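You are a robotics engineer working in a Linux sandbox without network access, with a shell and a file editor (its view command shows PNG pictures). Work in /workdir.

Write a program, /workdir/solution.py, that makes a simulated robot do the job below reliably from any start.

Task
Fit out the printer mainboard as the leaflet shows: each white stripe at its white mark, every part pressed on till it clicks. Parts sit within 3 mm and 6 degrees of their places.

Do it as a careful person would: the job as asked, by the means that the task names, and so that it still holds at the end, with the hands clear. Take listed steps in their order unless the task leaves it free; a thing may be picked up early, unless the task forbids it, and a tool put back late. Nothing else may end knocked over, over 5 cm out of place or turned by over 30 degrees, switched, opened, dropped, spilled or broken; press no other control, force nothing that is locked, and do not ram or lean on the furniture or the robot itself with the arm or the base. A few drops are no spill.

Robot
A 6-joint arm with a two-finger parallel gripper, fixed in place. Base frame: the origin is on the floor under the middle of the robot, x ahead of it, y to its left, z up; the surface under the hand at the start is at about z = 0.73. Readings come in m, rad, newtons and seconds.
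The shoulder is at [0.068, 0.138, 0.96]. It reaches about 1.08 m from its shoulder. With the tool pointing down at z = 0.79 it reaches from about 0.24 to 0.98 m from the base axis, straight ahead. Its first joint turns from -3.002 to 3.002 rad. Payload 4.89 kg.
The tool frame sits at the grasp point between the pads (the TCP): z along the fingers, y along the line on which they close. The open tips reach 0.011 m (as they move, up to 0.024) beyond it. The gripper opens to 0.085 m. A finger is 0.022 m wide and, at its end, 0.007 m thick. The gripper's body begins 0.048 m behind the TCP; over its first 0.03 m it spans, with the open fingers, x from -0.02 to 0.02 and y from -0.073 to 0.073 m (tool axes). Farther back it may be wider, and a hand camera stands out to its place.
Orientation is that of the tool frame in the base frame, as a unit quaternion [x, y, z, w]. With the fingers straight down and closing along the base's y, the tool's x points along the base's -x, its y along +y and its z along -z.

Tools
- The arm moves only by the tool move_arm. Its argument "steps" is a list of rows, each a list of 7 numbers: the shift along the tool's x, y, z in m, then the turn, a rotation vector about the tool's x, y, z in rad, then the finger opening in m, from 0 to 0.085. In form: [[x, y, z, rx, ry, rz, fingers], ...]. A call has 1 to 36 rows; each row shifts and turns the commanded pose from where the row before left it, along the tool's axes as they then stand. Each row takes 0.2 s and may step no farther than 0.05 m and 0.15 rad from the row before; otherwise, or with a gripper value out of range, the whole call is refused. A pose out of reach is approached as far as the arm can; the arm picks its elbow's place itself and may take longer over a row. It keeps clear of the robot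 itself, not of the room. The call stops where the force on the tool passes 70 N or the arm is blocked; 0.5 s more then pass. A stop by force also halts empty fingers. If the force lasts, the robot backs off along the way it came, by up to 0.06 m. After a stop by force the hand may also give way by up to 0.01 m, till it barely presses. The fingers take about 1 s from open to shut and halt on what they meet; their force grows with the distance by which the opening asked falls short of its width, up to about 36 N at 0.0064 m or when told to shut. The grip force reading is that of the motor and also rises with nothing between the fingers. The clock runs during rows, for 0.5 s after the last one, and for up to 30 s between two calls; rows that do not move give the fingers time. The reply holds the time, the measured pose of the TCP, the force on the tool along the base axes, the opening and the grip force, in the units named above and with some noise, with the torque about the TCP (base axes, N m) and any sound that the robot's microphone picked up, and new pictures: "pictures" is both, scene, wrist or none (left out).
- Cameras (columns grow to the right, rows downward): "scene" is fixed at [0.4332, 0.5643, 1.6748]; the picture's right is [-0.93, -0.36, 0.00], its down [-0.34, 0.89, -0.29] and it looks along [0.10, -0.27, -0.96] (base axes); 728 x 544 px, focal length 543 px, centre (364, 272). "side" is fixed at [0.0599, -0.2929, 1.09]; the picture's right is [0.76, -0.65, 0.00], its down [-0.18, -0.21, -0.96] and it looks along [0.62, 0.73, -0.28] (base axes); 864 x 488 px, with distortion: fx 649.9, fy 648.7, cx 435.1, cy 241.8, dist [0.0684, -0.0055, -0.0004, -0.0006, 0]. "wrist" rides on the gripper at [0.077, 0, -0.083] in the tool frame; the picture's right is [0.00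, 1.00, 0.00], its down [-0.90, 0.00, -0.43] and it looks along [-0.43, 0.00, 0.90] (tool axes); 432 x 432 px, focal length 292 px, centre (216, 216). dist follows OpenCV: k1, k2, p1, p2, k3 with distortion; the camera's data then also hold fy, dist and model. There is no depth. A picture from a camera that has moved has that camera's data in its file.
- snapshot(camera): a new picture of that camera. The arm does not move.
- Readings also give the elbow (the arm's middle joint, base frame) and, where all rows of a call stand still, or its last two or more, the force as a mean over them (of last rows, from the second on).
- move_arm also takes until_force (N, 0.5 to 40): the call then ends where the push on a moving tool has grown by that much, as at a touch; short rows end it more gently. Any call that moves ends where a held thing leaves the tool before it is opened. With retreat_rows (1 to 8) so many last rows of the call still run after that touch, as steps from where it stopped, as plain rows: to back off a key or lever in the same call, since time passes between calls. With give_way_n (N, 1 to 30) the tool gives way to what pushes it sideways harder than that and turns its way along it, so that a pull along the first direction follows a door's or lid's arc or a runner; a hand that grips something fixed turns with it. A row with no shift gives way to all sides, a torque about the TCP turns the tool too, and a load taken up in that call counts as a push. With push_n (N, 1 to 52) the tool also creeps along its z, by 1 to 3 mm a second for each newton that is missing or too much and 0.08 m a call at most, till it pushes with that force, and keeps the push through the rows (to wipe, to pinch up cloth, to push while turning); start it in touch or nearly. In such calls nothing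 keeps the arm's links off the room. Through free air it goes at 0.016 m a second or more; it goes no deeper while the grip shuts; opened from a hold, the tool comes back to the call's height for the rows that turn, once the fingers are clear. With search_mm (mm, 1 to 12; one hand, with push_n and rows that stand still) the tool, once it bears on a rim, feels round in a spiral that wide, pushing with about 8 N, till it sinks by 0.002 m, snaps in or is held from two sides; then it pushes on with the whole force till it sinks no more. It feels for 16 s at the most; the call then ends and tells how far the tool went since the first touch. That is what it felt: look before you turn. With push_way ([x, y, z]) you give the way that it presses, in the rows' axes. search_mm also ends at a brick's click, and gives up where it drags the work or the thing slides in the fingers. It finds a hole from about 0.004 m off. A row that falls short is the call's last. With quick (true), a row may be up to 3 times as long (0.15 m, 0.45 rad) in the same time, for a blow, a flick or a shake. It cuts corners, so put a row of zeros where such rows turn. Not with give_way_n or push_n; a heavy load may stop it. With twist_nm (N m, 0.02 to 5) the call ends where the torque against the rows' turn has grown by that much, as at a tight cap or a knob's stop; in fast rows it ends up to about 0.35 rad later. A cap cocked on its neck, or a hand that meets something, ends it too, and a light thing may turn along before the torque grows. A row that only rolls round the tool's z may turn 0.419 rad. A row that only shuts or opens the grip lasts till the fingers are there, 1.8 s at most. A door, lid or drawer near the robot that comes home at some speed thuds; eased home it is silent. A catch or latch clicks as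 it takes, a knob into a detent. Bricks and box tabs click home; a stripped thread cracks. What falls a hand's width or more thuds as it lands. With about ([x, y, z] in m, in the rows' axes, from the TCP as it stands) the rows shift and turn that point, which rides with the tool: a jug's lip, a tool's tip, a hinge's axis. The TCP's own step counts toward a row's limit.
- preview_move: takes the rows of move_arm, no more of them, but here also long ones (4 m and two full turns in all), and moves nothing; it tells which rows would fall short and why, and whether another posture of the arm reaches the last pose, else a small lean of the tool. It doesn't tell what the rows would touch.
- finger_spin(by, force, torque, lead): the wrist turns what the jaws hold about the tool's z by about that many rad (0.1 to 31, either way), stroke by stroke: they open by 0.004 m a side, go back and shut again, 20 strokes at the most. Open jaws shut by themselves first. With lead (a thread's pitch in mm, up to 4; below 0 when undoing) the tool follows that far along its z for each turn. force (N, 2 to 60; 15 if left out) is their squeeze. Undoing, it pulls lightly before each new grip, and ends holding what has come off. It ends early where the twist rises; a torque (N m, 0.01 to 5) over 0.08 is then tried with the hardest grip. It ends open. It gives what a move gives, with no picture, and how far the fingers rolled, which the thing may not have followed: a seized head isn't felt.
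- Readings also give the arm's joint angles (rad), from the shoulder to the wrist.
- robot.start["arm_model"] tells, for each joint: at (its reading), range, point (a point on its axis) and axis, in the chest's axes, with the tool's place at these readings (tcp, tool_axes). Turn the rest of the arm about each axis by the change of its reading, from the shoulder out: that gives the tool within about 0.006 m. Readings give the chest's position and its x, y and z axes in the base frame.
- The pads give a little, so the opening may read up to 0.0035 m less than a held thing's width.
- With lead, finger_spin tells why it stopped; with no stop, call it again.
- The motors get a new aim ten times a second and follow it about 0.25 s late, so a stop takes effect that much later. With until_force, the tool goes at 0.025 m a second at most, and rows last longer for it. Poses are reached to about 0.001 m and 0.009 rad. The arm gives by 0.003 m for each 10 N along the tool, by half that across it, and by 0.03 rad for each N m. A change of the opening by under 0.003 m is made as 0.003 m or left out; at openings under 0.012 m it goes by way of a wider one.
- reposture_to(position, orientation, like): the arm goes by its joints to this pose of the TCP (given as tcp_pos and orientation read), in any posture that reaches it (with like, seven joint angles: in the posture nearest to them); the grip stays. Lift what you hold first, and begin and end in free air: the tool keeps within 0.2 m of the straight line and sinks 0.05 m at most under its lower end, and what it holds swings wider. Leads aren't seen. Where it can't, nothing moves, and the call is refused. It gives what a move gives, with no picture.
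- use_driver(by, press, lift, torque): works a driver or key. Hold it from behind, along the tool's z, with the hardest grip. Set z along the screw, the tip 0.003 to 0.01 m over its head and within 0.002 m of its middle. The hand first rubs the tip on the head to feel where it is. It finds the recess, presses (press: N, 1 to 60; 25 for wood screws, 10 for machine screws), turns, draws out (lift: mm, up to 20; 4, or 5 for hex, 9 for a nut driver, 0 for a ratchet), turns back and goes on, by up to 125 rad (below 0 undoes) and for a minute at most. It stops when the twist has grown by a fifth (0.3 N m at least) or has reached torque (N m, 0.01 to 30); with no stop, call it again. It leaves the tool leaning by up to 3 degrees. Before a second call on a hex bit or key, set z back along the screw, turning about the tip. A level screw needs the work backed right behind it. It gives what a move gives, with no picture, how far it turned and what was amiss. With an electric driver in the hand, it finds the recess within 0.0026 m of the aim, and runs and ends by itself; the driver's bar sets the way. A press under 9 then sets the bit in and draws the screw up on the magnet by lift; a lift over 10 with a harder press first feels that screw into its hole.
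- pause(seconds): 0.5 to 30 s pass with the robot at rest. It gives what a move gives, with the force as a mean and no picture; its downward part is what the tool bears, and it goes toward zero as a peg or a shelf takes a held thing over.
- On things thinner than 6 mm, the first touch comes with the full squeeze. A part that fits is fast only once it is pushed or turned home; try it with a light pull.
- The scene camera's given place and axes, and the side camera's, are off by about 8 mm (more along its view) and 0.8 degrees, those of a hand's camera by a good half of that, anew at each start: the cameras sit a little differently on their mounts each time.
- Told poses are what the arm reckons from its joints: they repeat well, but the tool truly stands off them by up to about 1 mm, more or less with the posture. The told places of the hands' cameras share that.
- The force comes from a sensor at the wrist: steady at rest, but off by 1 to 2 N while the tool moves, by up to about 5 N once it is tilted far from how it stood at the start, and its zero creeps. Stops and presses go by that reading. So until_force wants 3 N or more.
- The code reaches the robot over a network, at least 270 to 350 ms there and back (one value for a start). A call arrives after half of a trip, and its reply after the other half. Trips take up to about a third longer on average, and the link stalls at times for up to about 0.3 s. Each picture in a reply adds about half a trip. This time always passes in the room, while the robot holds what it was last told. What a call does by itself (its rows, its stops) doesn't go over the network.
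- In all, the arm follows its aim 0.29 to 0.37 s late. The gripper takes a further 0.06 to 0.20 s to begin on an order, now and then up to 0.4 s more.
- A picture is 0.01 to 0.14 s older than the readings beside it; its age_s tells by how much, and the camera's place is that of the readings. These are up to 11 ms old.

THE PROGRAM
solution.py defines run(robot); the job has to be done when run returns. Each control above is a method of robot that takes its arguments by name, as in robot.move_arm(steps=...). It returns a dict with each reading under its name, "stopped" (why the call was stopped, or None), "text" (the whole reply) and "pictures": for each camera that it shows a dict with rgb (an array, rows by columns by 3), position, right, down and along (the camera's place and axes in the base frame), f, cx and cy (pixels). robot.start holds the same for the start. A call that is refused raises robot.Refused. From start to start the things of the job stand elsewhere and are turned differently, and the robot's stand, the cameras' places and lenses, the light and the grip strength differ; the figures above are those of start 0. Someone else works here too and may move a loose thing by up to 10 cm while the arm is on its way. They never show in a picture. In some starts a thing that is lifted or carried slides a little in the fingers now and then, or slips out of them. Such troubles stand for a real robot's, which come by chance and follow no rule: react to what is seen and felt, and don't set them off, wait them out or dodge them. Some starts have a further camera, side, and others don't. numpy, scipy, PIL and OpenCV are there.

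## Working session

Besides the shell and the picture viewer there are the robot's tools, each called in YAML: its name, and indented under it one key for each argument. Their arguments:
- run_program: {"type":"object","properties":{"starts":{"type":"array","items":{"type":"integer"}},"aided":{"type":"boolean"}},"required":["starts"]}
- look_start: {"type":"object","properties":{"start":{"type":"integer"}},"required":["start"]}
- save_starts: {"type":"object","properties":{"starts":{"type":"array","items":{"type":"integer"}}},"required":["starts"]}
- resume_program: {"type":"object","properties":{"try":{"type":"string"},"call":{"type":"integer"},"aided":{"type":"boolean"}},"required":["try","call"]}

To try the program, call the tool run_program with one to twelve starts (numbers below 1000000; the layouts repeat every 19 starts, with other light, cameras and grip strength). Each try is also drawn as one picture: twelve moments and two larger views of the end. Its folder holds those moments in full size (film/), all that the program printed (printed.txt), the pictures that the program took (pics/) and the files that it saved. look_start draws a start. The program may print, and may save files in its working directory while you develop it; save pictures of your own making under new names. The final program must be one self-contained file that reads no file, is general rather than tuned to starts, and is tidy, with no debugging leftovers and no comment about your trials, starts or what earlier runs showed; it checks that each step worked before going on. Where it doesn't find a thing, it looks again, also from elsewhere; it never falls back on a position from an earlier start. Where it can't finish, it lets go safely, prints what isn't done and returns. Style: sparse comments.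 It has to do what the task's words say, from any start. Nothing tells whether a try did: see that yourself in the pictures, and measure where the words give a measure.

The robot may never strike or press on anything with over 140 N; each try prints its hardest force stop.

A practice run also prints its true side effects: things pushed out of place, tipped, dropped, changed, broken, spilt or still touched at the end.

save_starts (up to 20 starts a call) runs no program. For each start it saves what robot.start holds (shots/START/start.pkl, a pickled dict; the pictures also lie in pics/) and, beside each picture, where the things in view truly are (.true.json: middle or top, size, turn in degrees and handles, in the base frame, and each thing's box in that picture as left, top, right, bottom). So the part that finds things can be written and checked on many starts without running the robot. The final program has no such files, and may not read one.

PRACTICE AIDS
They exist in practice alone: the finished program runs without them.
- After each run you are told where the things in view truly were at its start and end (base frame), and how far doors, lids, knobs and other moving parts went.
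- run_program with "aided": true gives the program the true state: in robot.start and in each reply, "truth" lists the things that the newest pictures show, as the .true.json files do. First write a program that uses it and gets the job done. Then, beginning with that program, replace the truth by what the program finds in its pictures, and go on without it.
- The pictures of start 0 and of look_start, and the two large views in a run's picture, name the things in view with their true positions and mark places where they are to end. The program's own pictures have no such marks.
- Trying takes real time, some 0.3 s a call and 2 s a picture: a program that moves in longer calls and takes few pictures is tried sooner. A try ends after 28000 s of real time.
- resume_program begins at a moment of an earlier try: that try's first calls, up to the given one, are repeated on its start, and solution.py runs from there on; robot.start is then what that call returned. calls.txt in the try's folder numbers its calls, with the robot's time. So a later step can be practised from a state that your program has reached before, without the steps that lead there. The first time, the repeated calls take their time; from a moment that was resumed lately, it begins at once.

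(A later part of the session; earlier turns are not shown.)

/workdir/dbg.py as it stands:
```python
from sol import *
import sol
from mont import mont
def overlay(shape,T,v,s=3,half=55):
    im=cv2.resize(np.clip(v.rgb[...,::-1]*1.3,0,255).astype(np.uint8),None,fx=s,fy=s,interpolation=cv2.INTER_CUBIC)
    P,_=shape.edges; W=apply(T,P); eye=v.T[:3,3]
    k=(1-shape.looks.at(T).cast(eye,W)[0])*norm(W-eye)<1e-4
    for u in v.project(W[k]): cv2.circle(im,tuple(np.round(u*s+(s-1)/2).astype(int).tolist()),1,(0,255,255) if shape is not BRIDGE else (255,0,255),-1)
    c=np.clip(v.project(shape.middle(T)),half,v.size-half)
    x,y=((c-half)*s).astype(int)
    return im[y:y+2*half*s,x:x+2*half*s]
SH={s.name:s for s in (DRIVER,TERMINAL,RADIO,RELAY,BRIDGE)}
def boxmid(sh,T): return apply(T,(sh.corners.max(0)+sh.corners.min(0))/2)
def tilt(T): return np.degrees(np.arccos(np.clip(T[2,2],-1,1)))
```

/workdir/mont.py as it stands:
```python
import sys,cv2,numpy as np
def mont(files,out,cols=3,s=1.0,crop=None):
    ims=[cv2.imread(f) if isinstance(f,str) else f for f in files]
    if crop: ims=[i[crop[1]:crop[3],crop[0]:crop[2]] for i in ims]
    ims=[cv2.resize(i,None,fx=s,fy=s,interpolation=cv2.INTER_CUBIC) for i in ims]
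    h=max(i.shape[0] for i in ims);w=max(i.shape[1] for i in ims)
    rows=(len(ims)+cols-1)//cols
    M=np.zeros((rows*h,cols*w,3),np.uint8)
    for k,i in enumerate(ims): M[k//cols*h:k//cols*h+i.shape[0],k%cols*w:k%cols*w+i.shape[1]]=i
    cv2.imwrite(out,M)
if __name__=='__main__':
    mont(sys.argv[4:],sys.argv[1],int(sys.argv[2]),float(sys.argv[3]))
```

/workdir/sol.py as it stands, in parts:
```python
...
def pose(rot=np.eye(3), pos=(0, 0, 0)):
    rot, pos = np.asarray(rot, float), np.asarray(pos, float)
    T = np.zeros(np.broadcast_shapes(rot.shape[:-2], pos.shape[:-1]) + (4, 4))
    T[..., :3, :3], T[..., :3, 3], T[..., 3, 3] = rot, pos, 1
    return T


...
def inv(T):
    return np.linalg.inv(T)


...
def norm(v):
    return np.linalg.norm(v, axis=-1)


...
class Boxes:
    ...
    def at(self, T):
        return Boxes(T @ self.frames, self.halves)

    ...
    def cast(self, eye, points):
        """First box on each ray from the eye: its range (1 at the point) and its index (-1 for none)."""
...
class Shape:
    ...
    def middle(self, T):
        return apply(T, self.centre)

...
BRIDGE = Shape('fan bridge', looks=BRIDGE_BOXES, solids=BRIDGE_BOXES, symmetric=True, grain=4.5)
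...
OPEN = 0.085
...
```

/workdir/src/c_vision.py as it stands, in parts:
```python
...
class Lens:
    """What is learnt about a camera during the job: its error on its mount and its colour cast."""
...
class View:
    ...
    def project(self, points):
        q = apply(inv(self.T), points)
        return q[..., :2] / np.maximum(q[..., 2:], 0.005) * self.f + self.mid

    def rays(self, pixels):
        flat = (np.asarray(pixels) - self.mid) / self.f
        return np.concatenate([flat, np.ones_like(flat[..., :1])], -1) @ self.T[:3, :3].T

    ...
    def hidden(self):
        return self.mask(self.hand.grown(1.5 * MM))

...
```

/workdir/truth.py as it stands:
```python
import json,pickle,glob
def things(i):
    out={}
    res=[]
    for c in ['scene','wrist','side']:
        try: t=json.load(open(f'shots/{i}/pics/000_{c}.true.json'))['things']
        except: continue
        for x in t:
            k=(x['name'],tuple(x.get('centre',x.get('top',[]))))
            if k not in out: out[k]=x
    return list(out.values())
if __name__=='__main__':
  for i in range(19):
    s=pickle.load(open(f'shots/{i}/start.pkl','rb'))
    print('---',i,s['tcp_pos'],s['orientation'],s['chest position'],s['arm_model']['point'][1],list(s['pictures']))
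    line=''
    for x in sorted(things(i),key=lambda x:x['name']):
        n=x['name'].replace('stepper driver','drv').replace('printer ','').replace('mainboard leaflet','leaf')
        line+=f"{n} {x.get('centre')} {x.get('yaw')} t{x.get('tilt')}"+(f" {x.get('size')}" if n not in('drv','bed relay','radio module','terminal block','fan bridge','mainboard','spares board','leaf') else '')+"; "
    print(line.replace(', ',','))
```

View /workdir/v/a.png

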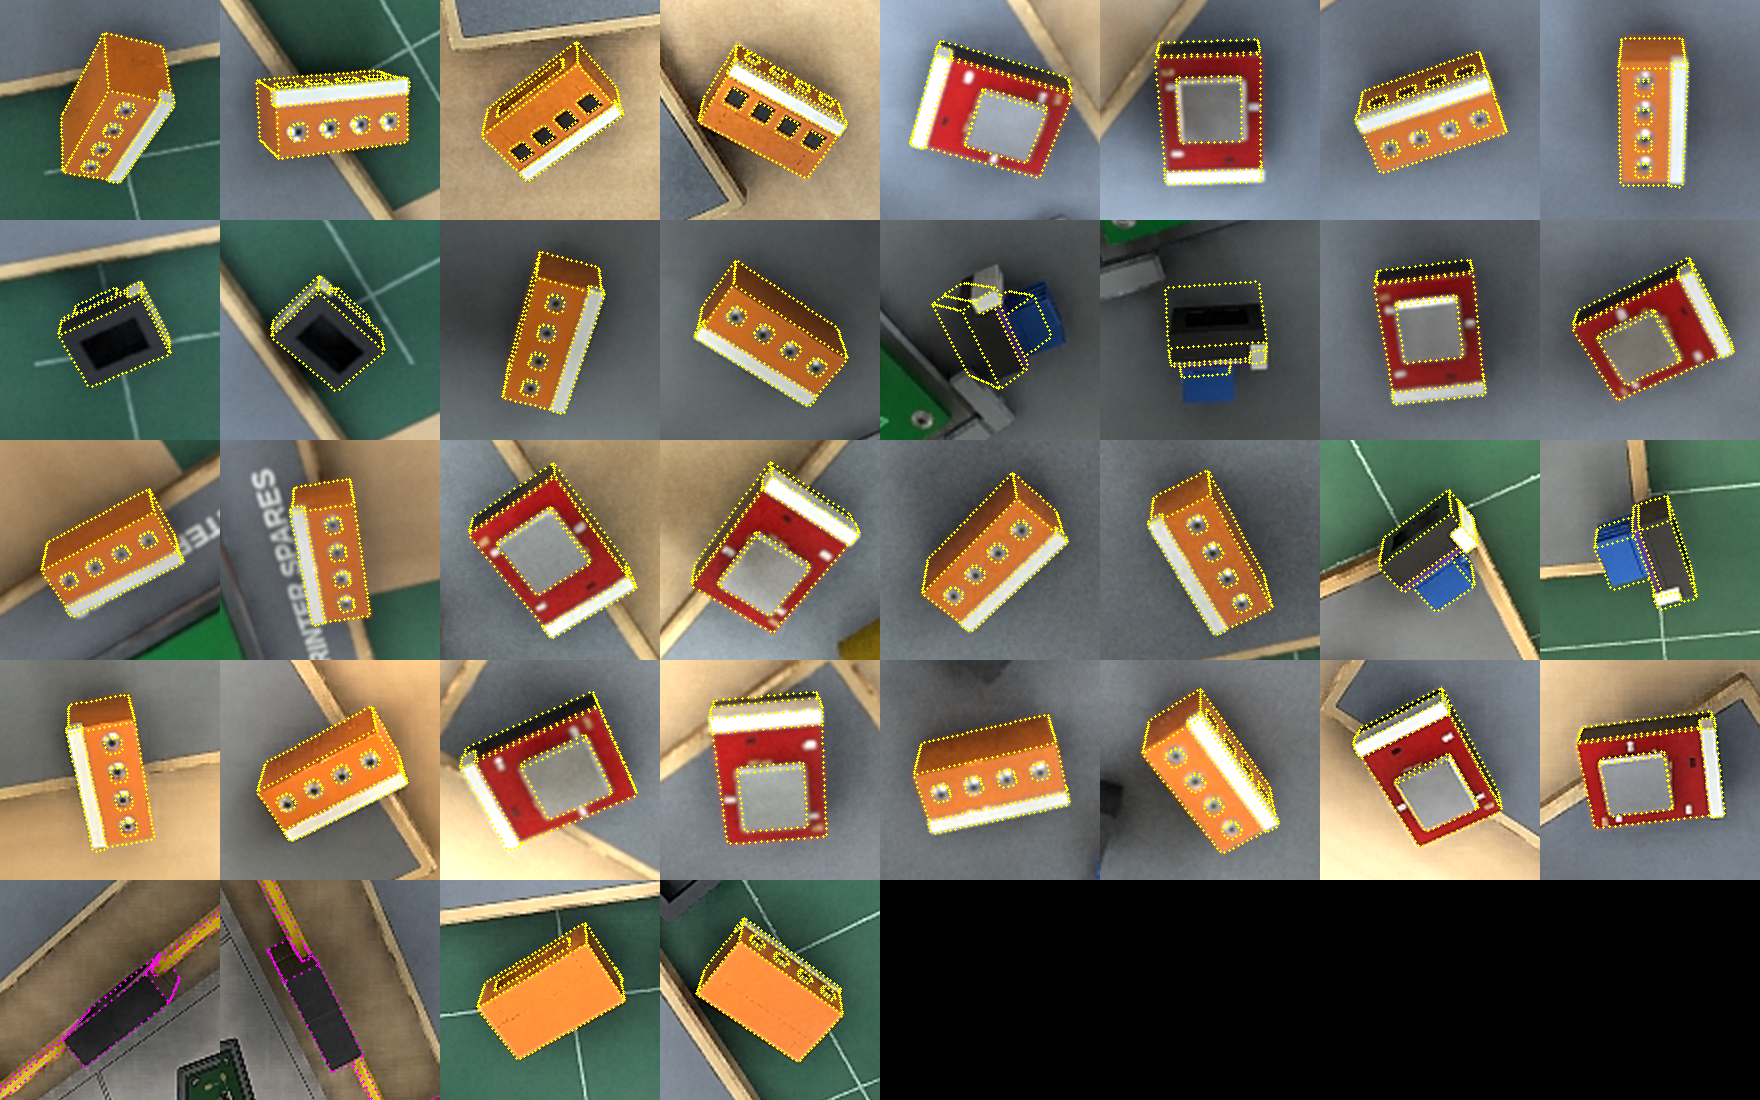

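View /workdir/start0/pics/000_scene.png

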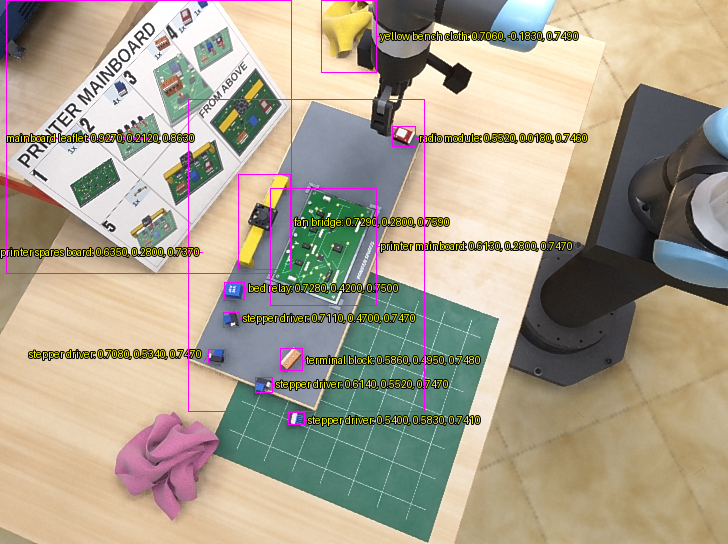

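```bash
cd /workdir && python3 truth.py | cut -c1-900; python3 -c "
import pickle
s=pickle.load(open('shots/0/start.pkl','rb'))
print(s['arm_model']); print(s.keys())"
```

```text
--- 0 [0.5505, 0.1071, 0.9785] [0.0, 1.0, -0.001, 0.001] [-0.0, 0.0001, 0.96] [0.0675, 0.1378, 0.0] ['scene', 'wrist', 'side']
bed relay [0.728,0.42,0.75] -76.0 t0; fan bridge [0.729,0.28,0.759] -90.0 t0; leaf [0.927,0.212,0.863] -103.0 t0; mainboard [0.613,0.28,0.747] -90.0 t0; spares board [0.635,0.28,0.737] -90.0 t0; radio module [0.552,0.018,0.746] -94.0 t0; drv [0.708,0.534,0.747] -78.0 t90; drv [0.711,0.47,0.747] 38.0 t90; drv [0.614,0.552,0.747] 96.0 t90; drv [0.54,0.583,0.741] 100.0 t90; terminal block [0.586,0.495,0.748] 71.0 t0; yellow bench cloth [0.706,-0.183,0.749] None tNone None; 
--- 1 [0.3487, 0.2634, 1.0153] [0.0, 1.0, 0.001, -0.001] [-0.0, 0.0, 0.96] [0.0077, 0.1277, 0.0] ['scene', 'wrist', 'side']
bed relay [0.645,0.038,0.75] -92.0 t0; fan bridge [0.729,0.23,0.759] -90.0 t0; mainboard [0.613,0.23,0.747] -90.0 t0; spares board [0.635,0.23,0.737] -90.0 t0; radio module [0.656,-0.031,0.746] 36.0 t0; drv [0.582,0.467,0.747] 141.0 t90; drv [0.668,0.446,0.747] -39.0 t90; drv [0.589,0.357,0.747] 164.0 t90; drv [0.53,0.432,0.747] -4.0 t90; terminal block [0.614,0.516,0.747] -125.0 t26; 
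--- 2 [0.5604, 0.0043, 1.048] [0.0, 1.0, 0.0, 0.0] [0.0001, 0.0, 0.96] [0.0959, 0.1333, 0.0] ['scene', 'wrist', 'side']
bed relay [0.624,0.16,0.75] 131.0 t0; fan bridge [0.679,0.38,0.759] -90.0 t0; radio module [0.529,0.23,0.746] -73.0 t0; drv [0.451,0.523,0.738] -22.0 t100; drv [0.701,0.51,0.747] -43.0 t90; drv [0.567,0.642,0.747] -3.0 t90; drv [0.471,0.573,0.747] 133.0 t90; terminal block [0.681,0.681,0.738] 31.0 t90; yellow bench cloth [0.656,-0.083,0.749] None tNone None; 
--- 3 [0.2274, 0.498, 1.0064] [0.0, 1.0, 0.0, 0.0] [-0.0, 0.0, 0.9599] [-0.0553, 0.0758, 0.0] ['scene', 'wrist', 'side']
bed relay [0.669,0.029,0.75] 128.0 t0; fan bridge [0.679,0.18,0.759] -90.0 t0; radio module [0.488,0.031,0.746] 40.0 t0; drv [0.564,0.478,0.74] 105.0 t180; drv [0.66,0.343,0.747] -170.0 t90; drv [0.471,0.256,0.747] -4.0 t90; drv [0.699,0.406,0.747] 39.0 t90; terminal block [0.506,0.34,0.748] -105.0 t0; 
--- 4 [0.6063, 0.0711, 1.0465] [0.0, 1.0, 0.001, -0.001] [-0.0001, 0.0001, 0.9599] [0.0761, 0.1371, 0.0] ['scene', 'wrist', 'side']
bed relay [0.607,0.014,0.75] 78.0 t0; fan bridge [0.679,0.23,0.759] -90.0 t0; leaf [0.869,0.172,0.863] -96.0 t0; mainboard [0.563,0.23,0.747] -90.0 t0; spares board [0.585,0.23,0.737] -90.0 t0; radio module [0.515,0.054,0.746] -158.0 t0; drv [0.509,0.526,0.741] 114.0 t100; drv [0.606,0.358,0.747] 76.0 t90; drv [0.561,0.492,0.747] 87.0 t90; drv [0.441,0.48,0.741] 141.0 t100; terminal block [0.576,0.084,0.748] 115.0 t0; yellow bench cloth [0.656,-0.233,0.749] None tNone None; 
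--- 5 [0.4871, 0.3661, 1.0255] [-0.001, 1.0, 0.0, -0.001] [0.0001, -0.0001, 0.96] [-0.0022, 0.1232, 0.0] ['scene', 'wrist', 'side']
bed relay [0.67,0.147,0.75] 107.0 t0; fan bridge [0.679,0.33,0.759] -90.0 t0; leaf [0.849,0.226,0.863] -82.0 t0; mainboard [0.563,0.33,0.747] -90.0 t0; spares board [0.585,0.33,0.737] -90.0 t0; radio module [0.553,0.162,0.746] 162.0 t0; drv [0.47,0.569,0.747] 14.0 t90; drv [0.6,0.477,0.747] 165.0 t90; drv [0.584,0.596,0.747] 37.0 t90; drv [0.643,0.594,0.747] 136.0 t90; terminal block [0.467,0.318,0.748] 84.0 t0; 
--- 6 [0.5571, -0.0623, 1.0735] [0.0, 1.0, 0.0, 0.0] [0.0002, 0.0001, 0.96] [0.1132, 0.1273, 0.0] ['scene', 'wrist', 'side']
bed relay [0.747,0.095,0.75] -28.0 t0; fan bridge [0.746,0.022,0.759] 165.0 t0; radio module [0.621,0.049,0.746] -177.0 t0; drv [0.661,0.395,0.747] 177.0 t90; drv [0.842,0.439,0.747] -25.0 t90; drv [0.602,0.458,0.742] -158.0 t68; drv [0.8,0.495,0.747] -179.0 t90; terminal block [0.681,0.466,0.748] 103.0 t0; yellow bench cloth [0.806,-0.233,0.749] None tNone None; 
--- 7 [0.3968, 0.3533, 0.9974] [0.0, 1.0, 0.001, -0.001] [0.0, -0.0001, 0.9601] [-0.0097, 0.1191, 0.0] ['scene', 'wrist', 'side']
bed relay [0.644,0.021,0.75] -79.0 t0; fan bridge [0.729,0.23,0.759] -90.0 t0; mainboard [0.613,0.23,0.747] -90.0 t0; spares board [0.635,0.23,0.737] -90.0 t0; radio module [0.657,-0.044,0.746] -99.0 t0; drv [0.571,0.357,0.747] -36.0 t90; drv [0.672,0.369,0.747] 153.0 t90; drv [0.553,0.508,0.747] -128.0 t90; drv [0.568,0.06,0.747] -138.0 t90; terminal block [0.497,0.35,0.738] 60.0 t90; 
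--- 8 [0.1888, 0.5841, 1.0666] [0.0, 1.0, 0.0, 0.0] [0.0, 0.0001, 0.96] [-0.0647, 0.0592, 0.0] ['scene', 'wrist', 'side']
bed relay [0.765,0.074,0.75] -124.0 t0; fan bridge [0.779,0.28,0.759] -90.0 t0; radio module [0.589,0.008,0.746] 14.0 t0; drv [0.702,0.558,0.747] -36.0 t100; drv [0.769,0.429,0.747] -84.0 t90; drv [0.576,0.516,0.747] 55.0 t90; drv [0.57,0.213,0.747] -87.0 t90; terminal block [0.621,0.542,0.748] 69.0 t0; 
--- 9 [0.536, 0.3272, 1.057] [0.0, 1.0, 0.0, 0.0] [-0.0, 0.0, 0.9601] [0.0104, 0.1288, 0.0] ['scene', 'wrist', 'side']
bed relay [0.766,0.158,0.747] -118.0 t32; fan bridge [0.729,0.33,0.759] -90.0 t0; mainboard [0.613,0.33,0.747] -90.0 t0; spares board [0.635,0.33,0.737] -90.0 t0; radio module [0.629,0.128,0.746] 89.0 t0; drv [0.632,0.551,0.747] -76.0 t90; drv [0.745,0.46,0.747] 34.0 t90; drv [0.518,0.6,0.747] 14.0 t90; drv [0.552,0.546,0.747] -148.0 t90; terminal block [0.704,0.601,0.748] 89.0 t0; 
--- 10 [0.3132, 0.341, 1.0637] [-0.001, 1.0, 0.0, 0.0] [-0.0, 0.0002, 0.9602] [-0.0193, 0.113, 0.0] ['scene', 'wrist', 'side']
bed relay [0.659,0.005,0.75] 129.0 t0; fan bridge [0.689,0.245,0.759] 76.0 t0; mainboard [0.563,0.18,0.747] -90.0 t0; radio module [0.569,0.03,0.746] -151.0 t0; drv [0.474,0.327,0.747] -41.0 t90; drv [0.681,0.382,0.747] 48.0 t90; drv [0.527,0.426,0.747] -58.0 t90; drv [0.573,0.445,0.747] 63.0 t90; terminal block [0.458,0.437,0.746] -13.0 t24; 
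--- 11 [0.5579, 0.0542, 1.009] [0.0, 1.0, 0.0, 0.0] [0.0001, 0.0001, 0.9599] [0.0823, 0.1362, 0.0] ['scene', 'wrist', 'side']
bed relay [0.651,0.133,0.75] 164.0 t0; fan bridge [0.679,0.33,0.759] -90.0 t0; mainboard [0.563,0.33,0.747] -90.0 t0; spares board [0.585,0.33,0.737] -90.0 t0; radio module [0.46,0.371,0.744] 177.0 t38; drv [0.483,0.607,0.747] 150.0 t100; drv [0.682,0.502,0.747] -25.0 t90; drv [0.527,0.454,0.747] -58.0 t90; drv [0.561,0.189,0.747] 135.0 t90; terminal block [0.492,0.496,0.748] 149.0 t0; yellow bench cloth [0.656,-0.133,0.749] None tNone None; 
--- 12 [0.5552, -0.0798, 1.0839] [0.0, 1.0, 0.0, 0.001] [0.0, 0.0002, 0.9601] [0.1176, 0.1254, 0.0] ['scene', 'wrist', 'side']
bed relay [0.648,0.408,0.75] 44.0 t0; fan bridge [0.679,0.28,0.759] -90.0 t0; radio module [0.545,0.086,0.746] -34.0 t0; drv [0.521,0.529,0.747] -104.0 t90; drv [0.699,0.427,0.747] 4.0 t90; drv [0.471,0.542,0.747] -163.0 t90; drv [0.448,0.259,0.74] 178.0 t180; terminal block [0.644,0.555,0.748] 58.0 t0; yellow bench cloth [0.656,-0.183,0.749] None tNone None; 
--- 13 [0.4597, 0.3378, 0.9843] [0.0, 1.0, -0.001, -0.001] [0.0003, -0.0002, 0.96] [0.0008, 0.1247, 0.0] ['scene', 'wrist', 'side']
bed relay [0.848,0.16,0.75] 116.0 t0; fan bridge [0.829,0.33,0.759] -90.0 t0; mainboard [0.713,0.33,0.747] -90.0 t0; spares board [0.735,0.33,0.737] -90.0 t0; radio module [0.616,0.147,0.746] 150.0 t0; drv [0.595,0.392,0.74] 123.0 t180; drv [0.819,0.518,0.747] -125.0 t90; drv [0.66,0.459,0.747] 21.0 t90; drv [0.629,0.537,0.747] 12.0 t90; terminal block [0.733,0.452,0.748] 9.0 t0; 
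--- 14 [0.4804, -0.0265, 0.9741] [0.0, 1.0, 0.0, 0.0] [-0.0001, 0.0001, 0.96] [0.112, 0.1278, 0.0] ['scene', 'wrist', 'side']
bed relay [0.838,0.131,0.75] 16.0 t0; fan bridge [0.853,0.366,0.759] 95.0 t0; radio module [0.689,0.146,0.746] 149.0 t0; drv [0.677,0.568,0.747] -76.0 t90; drv [0.789,0.525,0.747] 116.0 t90; drv [0.673,0.47,0.747] -8.0 t90; drv [0.839,0.595,0.747] -36.0 t90; terminal block [0.596,0.542,0.738] -108.0 t90; yellow bench cloth [0.806,-0.133,0.749] None tNone None; 
--- 15 [0.1769, 0.5697, 1.0408] [0.0, 1.0, 0.0, 0.0] [0.0002, -0.0001, 0.9599] [-0.0652, 0.0581, 0.0] ['scene', 'wrist', 'side']
bed relay [0.66,0.077,0.75] -86.0 t0; fan bridge [0.729,0.23,0.759] -90.0 t0; radio module [0.547,-0.033,0.746] -32.0 t0; drv [0.563,0.509,0.747] -14.0 t100; drv [0.643,0.401,0.747] 92.0 t90; drv [0.707,0.521,0.742] 90.0 t124; drv [0.589,0.418,0.747] -142.0 t90; terminal block [0.594,0.458,0.748] -178.0 t0; 
--- 16 [0.3941, 0.2988, 1.0339] [0.0, 1.0, 0.0, -0.001] [-0.0, 0.0001, 0.9597] [0.003, 0.1257, 0.0] ['scene', 'wrist', 'side']
bed relay [0.646,0.141,0.75] -168.0 t0; fan bridge [0.774,0.296,0.747] -90.0 t74; mainboard [0.613,0.28,0.747] -90.0 t0; spares board [0.635,0.28,0.737] -90.0 t0; radio module [0.55,0.006,0.746] -117.0 t0; drv [0.535,0.41,0.747] -20.0 t90; drv [0.765,0.145,0.742] 0.0 t126; drv [0.524,0.579,0.74] 101.0 t180; drv [0.543,0.119,0.747] -4.0 t90; terminal block [0.569,0.583,0.738] -156.0 t90; 
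--- 17 [0.3254, 0.3021, 1.0264] [0.0, 1.0, 0.001, 0.001] [-0.0002, -0.0, 0.9599] [-0.0073, 0.1205, 0.0] ['scene', 'wrist', 'side']
bed relay [0.722,0.165,0.75] 16.0 t0; fan bridge [0.736,0.428,0.759] -93.0 t0; mainboard [0.613,0.33,0.747] -90.0 t0; spares board [0.635,0.33,0.737] -90.0 t0; radio module [0.557,0.108,0.746] 2.0 t0; drv [0.518,0.437,0.747] -28.0 t90; drv [0.663,0.489,0.747] 135.0 t90; drv [0.598,0.619,0.743] 103.0 t104; drv [0.624,0.155,0.747] 138.0 t90; terminal block [0.537,0.5,0.748] 96.0 t0; 
--- 18 [0.2796, 0.3688, 1.0495] [0.0, 1.0, 0.0, -0.001] [0.0002, -0.0, 0.9601] [-0.0305, 0.1041, 0.0] ['scene', 'wrist', 'side']
bed relay [0.696,0.232,0.75] 151.0 t0; fan bridge [0.683,0.432,0.759] 105.0 t0; mainboard [0.563,0.38,0.747] -90.0 t0; spares board [0.585,0.38,0.737] -90.0 t0; radio module [0.656,0.146,0.746] -109.0 t0; drv [0.475,0.588,0.747] -73.0 t90; drv [0.699,0.562,0.747] 54.0 t90; drv [0.688,0.621,0.747] 177.0 t90; drv [0.549,0.658,0.747] -151.0 t90; terminal block [0.457,0.393,0.746] 147.0 t23; 
{'at': [-0.05463, 0.06388, 0.0, 1.93697, 2.00207, 1.57184, -0.05463], 'range': [[-2.96706, 2.96706], [-1.65806, 1.95477], [0.0, 0.0], [0.03491, 2.86234], [-1.15192, 4.76475], [-2.96706, 2.96706], [-3.05433, 3.05433]], 'point': [[0.06, 0.0, 0.0], [0.0675, 0.1378, 0.0], [0.0675, 0.1378, 0.0], [0.0875, 0.0055, 0.4241], [0.4433, -0.014, 0.2607], [0.4502, 0.1128, 0.2607], [0.5502, 0.1073, 0.1608]], 'axis': [[0.0, 0.0, 1.0], [0.0547, 0.9985, 0.0], [0.0, 0.0, 0.0], [0.0547, 0.9985, 0.0], [-0.0547, -0.9985, 0.0], [-0.9985, 0.0547, -0.0013], [0.0013, -0.0011, -1.0]], 'slides': [False, False, False, False, False, False, False], 'tcp': [0.5504, 0.1071, 0.0188], 'tool_axes': [[-1.0, 0.0, -0.0013], [0.0, 1.0, -0.0011], [0.0013, -0.0011, -1.0]]}
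dict_keys(['stopped', 'text', 'time_s', 'tcp_pos', 'orientation', 'force', 'moment', 'gripper_width', 'finger_force', 'joint angles', 'elbow', 'chest position', 'chest axes', 'pictures', 'arm_model'])
```

```bash
cd /workdir && cat > t_stats.py <<'E'
import pickle
from dbg import *
np.set_printoptions(precision=2,suppress=True,linewidth=200)
C=pickle.load(open('calib.pkl','rb')); F=pickle.load(open('fits.pkl','rb'))
S={}; Ls={s:pickle.load(open(f'runs/004_start{s}/log.pkl','rb')) for s in C}
for s,name,T,sc,lead,e,dt in F:
    if norm(e)>2.5 or abs(dt)>5: print('skip',s,name); continue
    sh=SH[' '.join(name.split()[:2])]; lens=C[s][0]
    for n,r in Ls[s]:
        if n!=name: continue
        v=View(r['pictures']['wrist'],lens,OPEN)
        c=v.project(sh.middle(T)).astype(int); h=60 if sh is not BRIDGE else 150
        g=np.stack(np.meshgrid(np.arange(c[0]-h,c[0]+h),np.arange(c[1]-h,c[1]+h)),-1).clip(0,431)
        eye=v.T[:3,3]; idx=sh.looks.at(T).cast(eye,eye+v.rays(g.reshape(-1,2)))[1].reshape(g.shape[:2])
        names=np.r_[sh.colours,['bg']][idx]
        smooth=cv2.GaussianBlur(v.rgb/lens.cast,(0,0),0.8); hsv=cv2.cvtColor(smooth+3,cv2.COLOR_RGB2HSV)
        plain=(hsv[...,1]<0.15)&(hsv[...,2]>45)&(hsv[...,2]<200)&~v.hidden; lv=np.median(hsv[...,2][plain]) if plain.sum()>3000 else 100
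        H=hsv[g[...,1],g[...,0]]; H=np.dstack([H,H[...,2]/lv]); hid=v.hidden[g[...,1],g[...,0]]
        for k in set(names.ravel()):
            m=cv2.erode((names==k).astype(np.uint8),np.ones((3,3)) if k!='bg' else np.ones((7,7)))>0
            P=H[m&~hid]
            if k=='bg':
                S.setdefault(('bg','wood'),{}).setdefault(s,[]).append(P[(P[:,0]>10)&(P[:,0]<60)&(P[:,1]>0.25)])
                S.setdefault(('bg','grey'),{}).setdefault(s,[]).append(P[(P[:,1]<0.2)])
            else: S.setdefault((sh.name,k),{}).setdefault(s,[]).append(P)
for k in sorted(S):
    A=np.vstack([p for s in S[k] for p in S[k][s]])
    if len(A)<20: continue
    if k[1]=='red': A[:,0]=(A[:,0]+180)%360+180
    print(k,len(A)); print('   hue',np.percentile(A[:,0],(2,10,50,90,98)),'sat',np.percentile(A[:,1],(2,10,50,90,98)),'val',np.percentile(A[:,2],(2,10,50,90,98)).round(),'lev',np.percentile(A[:,3],(2,10,50,90,98)))
    if k[1] in('orange','wood','black','grey'): print('      per start', [ (s,np.median(np.vstack(S[k][s]),0).round(2).tolist()) for s in S[k] if len(np.vstack(S[k][s]))>50])
# reading bias
for s in (1,4,9):
    D=[];E=[]
    for n,r in Ls[s]:
        if 'wrist' in r['pictures']:
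            v=View(r['pictures']['wrist'],Lens()); R=pose(Rotation.from_quat(r['orientation']).as_matrix(),r['tcp_pos'])
            D.append(np.r_[v.tool[:3,3]-R[:3,3],Rotation.from_matrix(v.tool[:3,:3]@R[:3,:3].T).as_rotvec()]*1e3); e=inv(R)@v.tool; E.append(np.r_[e[:3,3],Rotation.from_matrix(e[:3,:3]).as_rotvec()]*1e3)
    print(s,'base',np.mean(D,0),np.std(D,0),'tool',np.mean(E,0),np.std(E,0))
E
python3 t_stats.py
```

```text
skip 4 stepper driver 0.606 0.358 0.747
('bed relay', np.str_('blue')) 42642
   hue [217.9  218.45 219.69 222.32 225.43] sat [0.43 0.57 0.72 0.78 0.8 ] val [ 64.  76. 122. 145. 154.] lev [0.61 0.74 1.16 1.4  1.52]
('bed relay', np.str_('print')) 7039
   hue [219.11 220.17 226.76 246.51 261.54] sat [0.07 0.11 0.31 0.71 0.76] val [104. 116. 138. 164. 179.] lev [0.97 1.11 1.35 1.62 1.78]
('bg', 'grey') 1733146
   hue [  8.49  28.51 190.17 299.48 349.86] sat [0.   0.01 0.02 0.15 0.18] val [ 57.  70.  93. 161. 230.] lev [0.54 0.66 0.84 1.5  2.  ]
      per start [(1, [181.27999877929688, 0.019999999552965164, 83.30999755859375, 0.8299999833106995]), (2, [211.0500030517578, 0.019999999552965164, 104.16000366210938, 0.8399999737739563]), (3, [217.67999267578125, 0.019999999552965164, 98.52999877929688, 0.8299999833106995]), (4, [199.16000366210938, 0.019999999552965164, 83.7300033569336, 0.8399999737739563]), (5, [149.3699951171875, 0.019999999552965164, 93.9000015258789, 0.8399999737739563]), (6, [226.3699951171875, 0.019999999552965164, 90.38999938964844, 0.8399999737739563]), (9, [126.58000183105469, 0.019999999552965164, 99.22000122070312, 0.8100000023841858]), (11, [52.970001220703125, 0.019999999552965164, 87.37999725341797, 0.8600000143051147]), (15, [159.14999389648438, 0.019999999552965164, 91.0, 0.8100000023841858]), (16, [190.64999389648438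, 0.019999999552965164, 97.91999816894531, 0.9399999976158142])]
('bg', 'wood') 645314
   hue [29.1  30.56 32.15 34.22 39.9 ] sat [0.3  0.37 0.41 0.45 0.53] val [ 78. 111. 163. 229. 264.] lev [0.72 1.   1.46 1.97 2.34]
      per start [(1, [32.02000045776367, 0.4099999964237213, 151.22999572753906, 1.5]), (2, [31.93000030517578, 0.4099999964237213, 172.2899932861328, 1.3700000047683716]), (3, [32.0, 0.4000000059604645, 197.85000610351562, 1.6699999570846558]), (4, [33.27000045776367, 0.4000000059604645, 165.85000610351562, 1.6200000047683716]), (5, [31.139999389648438, 0.41999998688697815, 147.72000122070312, 1.3799999952316284]), (6, [32.0, 0.38999998569488525, 209.74000549316406, 1.840000033378601]), (9, [31.899999618530273, 0.41999998688697815, 170.5500030517578, 1.3700000047683716]), (11, [32.72999954223633, 0.4300000071525574, 147.2899932861328, 1.5199999809265137]), (15, [33.5, 0.4000000059604645, 165.52999877929688, 1.4900000095367432]), (16, [31.690000534057617, 0.41999998688697815, 120.01000213623047, 1.1699999570846558])]
('fan bridge', np.str_('black')) 57478
   hue [  6.53  18.49  35.63 279.06 351.35] sat [0.01 0.02 0.08 0.3  0.51] val [12. 20. 36. 56. 95.] lev [0.11 0.18 0.32 0.5  0.84]
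      per start [(1, [38.459999084472656, 0.05999999865889549, 31.010000228881836, 0.3100000023841858]), (2, [39.439998626708984, 0.07999999821186066, 35.810001373291016, 0.2800000011920929]), (3, [33.900001525878906, 0.05000000074505806, 43.310001373291016, 0.36000001430511475]), (4, [35.619998931884766, 0.07000000029802322, 30.719999313354492, 0.30000001192092896]), (5, [30.260000228881836, 0.07999999821186066, 36.380001068115234, 0.30000001192092896]), (6, [109.69999694824219, 0.03999999910593033, 48.16999816894531, 0.4300000071525574]), (9, [33.459999084472656, 0.11999999731779099, 37.189998626708984, 0.30000001192092896]), (11, [34.11000061035156, 0.09000000357627869, 29.950000762939453, 0.3100000023841858]), (15, [42.349998474121094, 0.07999999821186066, 37.349998474121094, 0.33000001311302185]), (16, [28.020000457763672, 0.10999999940395355, 35.209999084472656, 0.36000001430511475])]
('fan bridge', np.str_('yellow')) 98964
   hue [42.31 44.78 46.56 47.48 47.92] sat [0.73 0.82 0.92 0.96 0.97] val [ 98. 143. 186. 229. 255.] lev [0.92 1.29 1.68 2.   2.18]
('radio module', np.str_('black')) 3449
   hue [  1.35   5.02  28.63 344.74 358.42] sat [0.02 0.04 0.19 0.46 0.52] val [18. 24. 34. 56. 76.] lev [0.17 0.2  0.29 0.51 0.63]
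      per start [(1, [32.81999969482422, 0.20999999344348907, 26.360000610351562, 0.27000001072883606]), (2, [222.35000610351562, 0.07999999821186066, 30.530000686645508, 0.27000001072883606]), (3, [19.479999542236328, 0.23999999463558197, 38.5099983215332, 0.25999999046325684]), (4, [12.699999809265137, 0.10000000149011612, 24.93000030517578, 0.23999999463558197]), (5, [240.35000610351562, 0.14000000059604645, 26.290000915527344, 0.25999999046325684]), (6, [27.530000686645508, 0.4399999976158142, 65.37000274658203, 0.5199999809265137]), (9, [14.029999732971191, 0.15000000596046448, 33.84000015258789, 0.2800000011920929]), (11, [32.04999923706055, 0.1599999964237213, 35.88999938964844, 0.38999998569488525]), (15, [32.970001220703125, 0.11999999731779099, 26.450000762939453, 0.20000000298023224]), (16, [30.1200008392334, 0.44999998807907104, 52.060001373291016, 0.5])]
('radio module', np.str_('metal')) 17183
   hue [14.71 22.49 29.35 37.08 46.59] sat [0.06 0.08 0.13 0.2  0.24] val [ 79.  95. 115. 138. 158.] lev [0.78 0.85 1.02 1.21 1.44]
('radio module', np.str_('red')) 27638
   hue [359.93 360.49 361.59 365.59 374.5 ] sat [0.32 0.63 0.79 0.84 0.86] val [ 82.  95. 120. 147. 177.] lev [0.79 0.89 1.07 1.25 1.44]
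('radio module', np.str_('white')) 5969
   hue [19.36 26.09 32.94 37.29 39.92] sat [0.08 0.09 0.12 0.18 0.29] val [ 98. 142. 190. 225. 268.] lev [0.93 1.26 1.71 1.93 2.21]
('stepper driver', np.str_('black')) 56190
   hue [  5.95  17.17  36.69 283.06 350.64] sat [0.02 0.04 0.08 0.17 0.29] val [ 6. 16. 37. 51. 74.] lev [0.06 0.14 0.34 0.44 0.58]
      per start [(1, [36.810001373291016, 0.05999999865889549, 37.349998474121094, 0.3700000047683716]), (2, [57.0, 0.07000000029802322, 36.84000015258789, 0.2800000011920929]), (3, [40.5099983215332, 0.05999999865889549, 36.119998931884766, 0.3199999928474426]), (4, [39.79999923706055, 0.07000000029802322, 32.91999816894531, 0.30000001192092896]), (5, [28.010000228881836, 0.07999999821186066, 40.20000076293945, 0.36000001430511475]), (6, [37.310001373291016, 0.07999999821186066, 33.880001068115234, 0.2800000011920929]), (9, [36.849998474121094, 0.09000000357627869, 44.36000061035156, 0.36000001430511475]), (11, [34.22999954223633, 0.09000000357627869, 40.06999969482422, 0.3700000047683716]), (15, [43.650001525878906, 0.07999999821186066, 40.68000030517578, 0.3799999952316284]), (16, [30.610000610351562, 0.07999999821186066, 31.18000030517578, 0.30000001192092896])]
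('stepper driver', np.str_('blue')) 34798
   hue [209.77 216.16 217.65 220.53 225.54] sat [0.52 0.63 0.71 0.74 0.8 ] val [ 38.  64. 103. 138. 234.] lev [0.35 0.59 0.92 1.21 1.8 ]
('stepper driver', np.str_('purple')) 3320
   hue [240.83 255.46 267.77 274.36 288.91] sat [0.22 0.37 0.52 0.58 0.63] val [ 28.  40.  74. 100. 116.] lev [0.27 0.37 0.69 0.89 0.99]
('stepper driver', np.str_('white')) 8357
   hue [22.81 30.05 34.64 39.85 48.63] sat [0.08 0.1  0.12 0.15 0.19] val [ 68.  99. 162. 209. 229.] lev [0.62 0.89 1.46 1.84 1.97]
('terminal block', np.str_('black')) 326
   hue [  3.48   9.75  18.23 325.76 354.81] sat [0.04 0.06 0.24 0.63 0.69] val [37. 39. 47. 65. 87.] lev [0.31 0.32 0.39 0.53 0.72]
      per start [(2, [19.020000457763672, 0.1899999976158142, 46.2599983215332, 0.3799999952316284])]
('terminal block', np.str_('hollow')) 108
   hue [21.59 22.72 23.78 24.69 24.88] sat [0.8  0.82 0.86 0.91 0.93] val [ 81.  88. 103. 117. 121.] lev [0.67 0.73 0.86 0.99 1.02]
('terminal block', np.str_('orange')) 27809
   hue [19.21 21.07 22.96 24.24 24.96] sat [0.61 0.7  0.78 0.83 0.86] val [ 80. 111. 168. 216. 230.] lev [0.79 0.98 1.53 1.83 1.94]
      per start [(1, [22.559999465942383, 0.7699999809265137, 156.24000549316406, 1.4600000381469727]), (2, [24.09000015258789, 0.7900000214576721, 178.47000122070312, 1.4700000286102295]), (3, [21.889999389648438, 0.7599999904632568, 187.0500030517578, 1.5800000429153442]), (4, [23.520000457763672, 0.800000011920929, 139.35000610351562, 1.5499999523162842]), (5, [22.059999465942383, 0.7799999713897705, 159.77000427246094, 1.5099999904632568]), (6, [22.079999923706055, 0.7599999904632568, 157.6999969482422, 1.5199999809265137]), (9, [23.530000686645508, 0.7799999713897705, 183.35000610351562, 1.4299999475479126]), (15, [22.979999542236328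, 0.75, 186.97999572753906, 1.5800000429153442]), (16, [23.420000076293945, 0.7900000214576721, 219.94000244140625, 1.8600000143051147])]
('terminal block', np.str_('screw')) 1788
   hue [10.92 15.81 20.64 29.13 36.57] sat [0.07 0.1  0.21 0.47 0.65] val [ 58.  79. 119. 167. 194.] lev [0.56 0.75 1.08 1.45 1.7 ]
('terminal block', np.str_('white')) 5155
   hue [22.85 25.97 31.85 38.69 42.92] sat [0.09 0.1  0.12 0.17 0.24] val [147. 163. 193. 214. 224.] lev [1.23 1.48 1.71 1.83 1.94]
1 base [ 0.05  0.51 -0.   -1.81 -0.14  1.06] [0.15 0.13 0.16 0.75 0.64 0.9 ] tool [-0.11  0.36 -0.    1.17 -0.11 -1.09] [0.33 0.22 0.16 0.91 1.39 0.93]
4 base [ 0.13 -0.75 -0.03 -0.08 -0.66  0.39] [0.16 0.15 0.15 0.72 0.61 0.89] tool [-0.08 -0.52  0.02 -0.02 -0.4  -0.38] [0.51 0.31 0.15 0.78 0.75 0.89]
9 base [ 0.73 -0.09  0.08 -0.32 -1.08 -0.12] [0.2  0.16 0.19 0.63 0.81 0.71] tool [-0.56 -0.14 -0.07  0.1  -0.69  0.12] [0.33 0.4  0.2  0.95 0.97 0.7 ]
```

```bash
cd /workdir && cat > /tmp/m.py <<'E'
import pickle,sys
sys.path.insert(0,'/workdir')
from mont import mont
ims=[]
for s in (1,2,6,16):
    L=pickle.load(open(f'/workdir/runs/004_start{s}/log.pkl','rb'))
    ims+=[r['pictures']['wrist']['rgb'][...,::-1] for n,r in L if n in('first','leaf')]+[[r for n,r in L if n=='survey'][1]['pictures']['wrist']['rgb'][...,::-1]]
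mont(ims,'/workdir/v/a.png',4,0.8)
E
python3 /tmp/m.py
```

```text
(no output)
```

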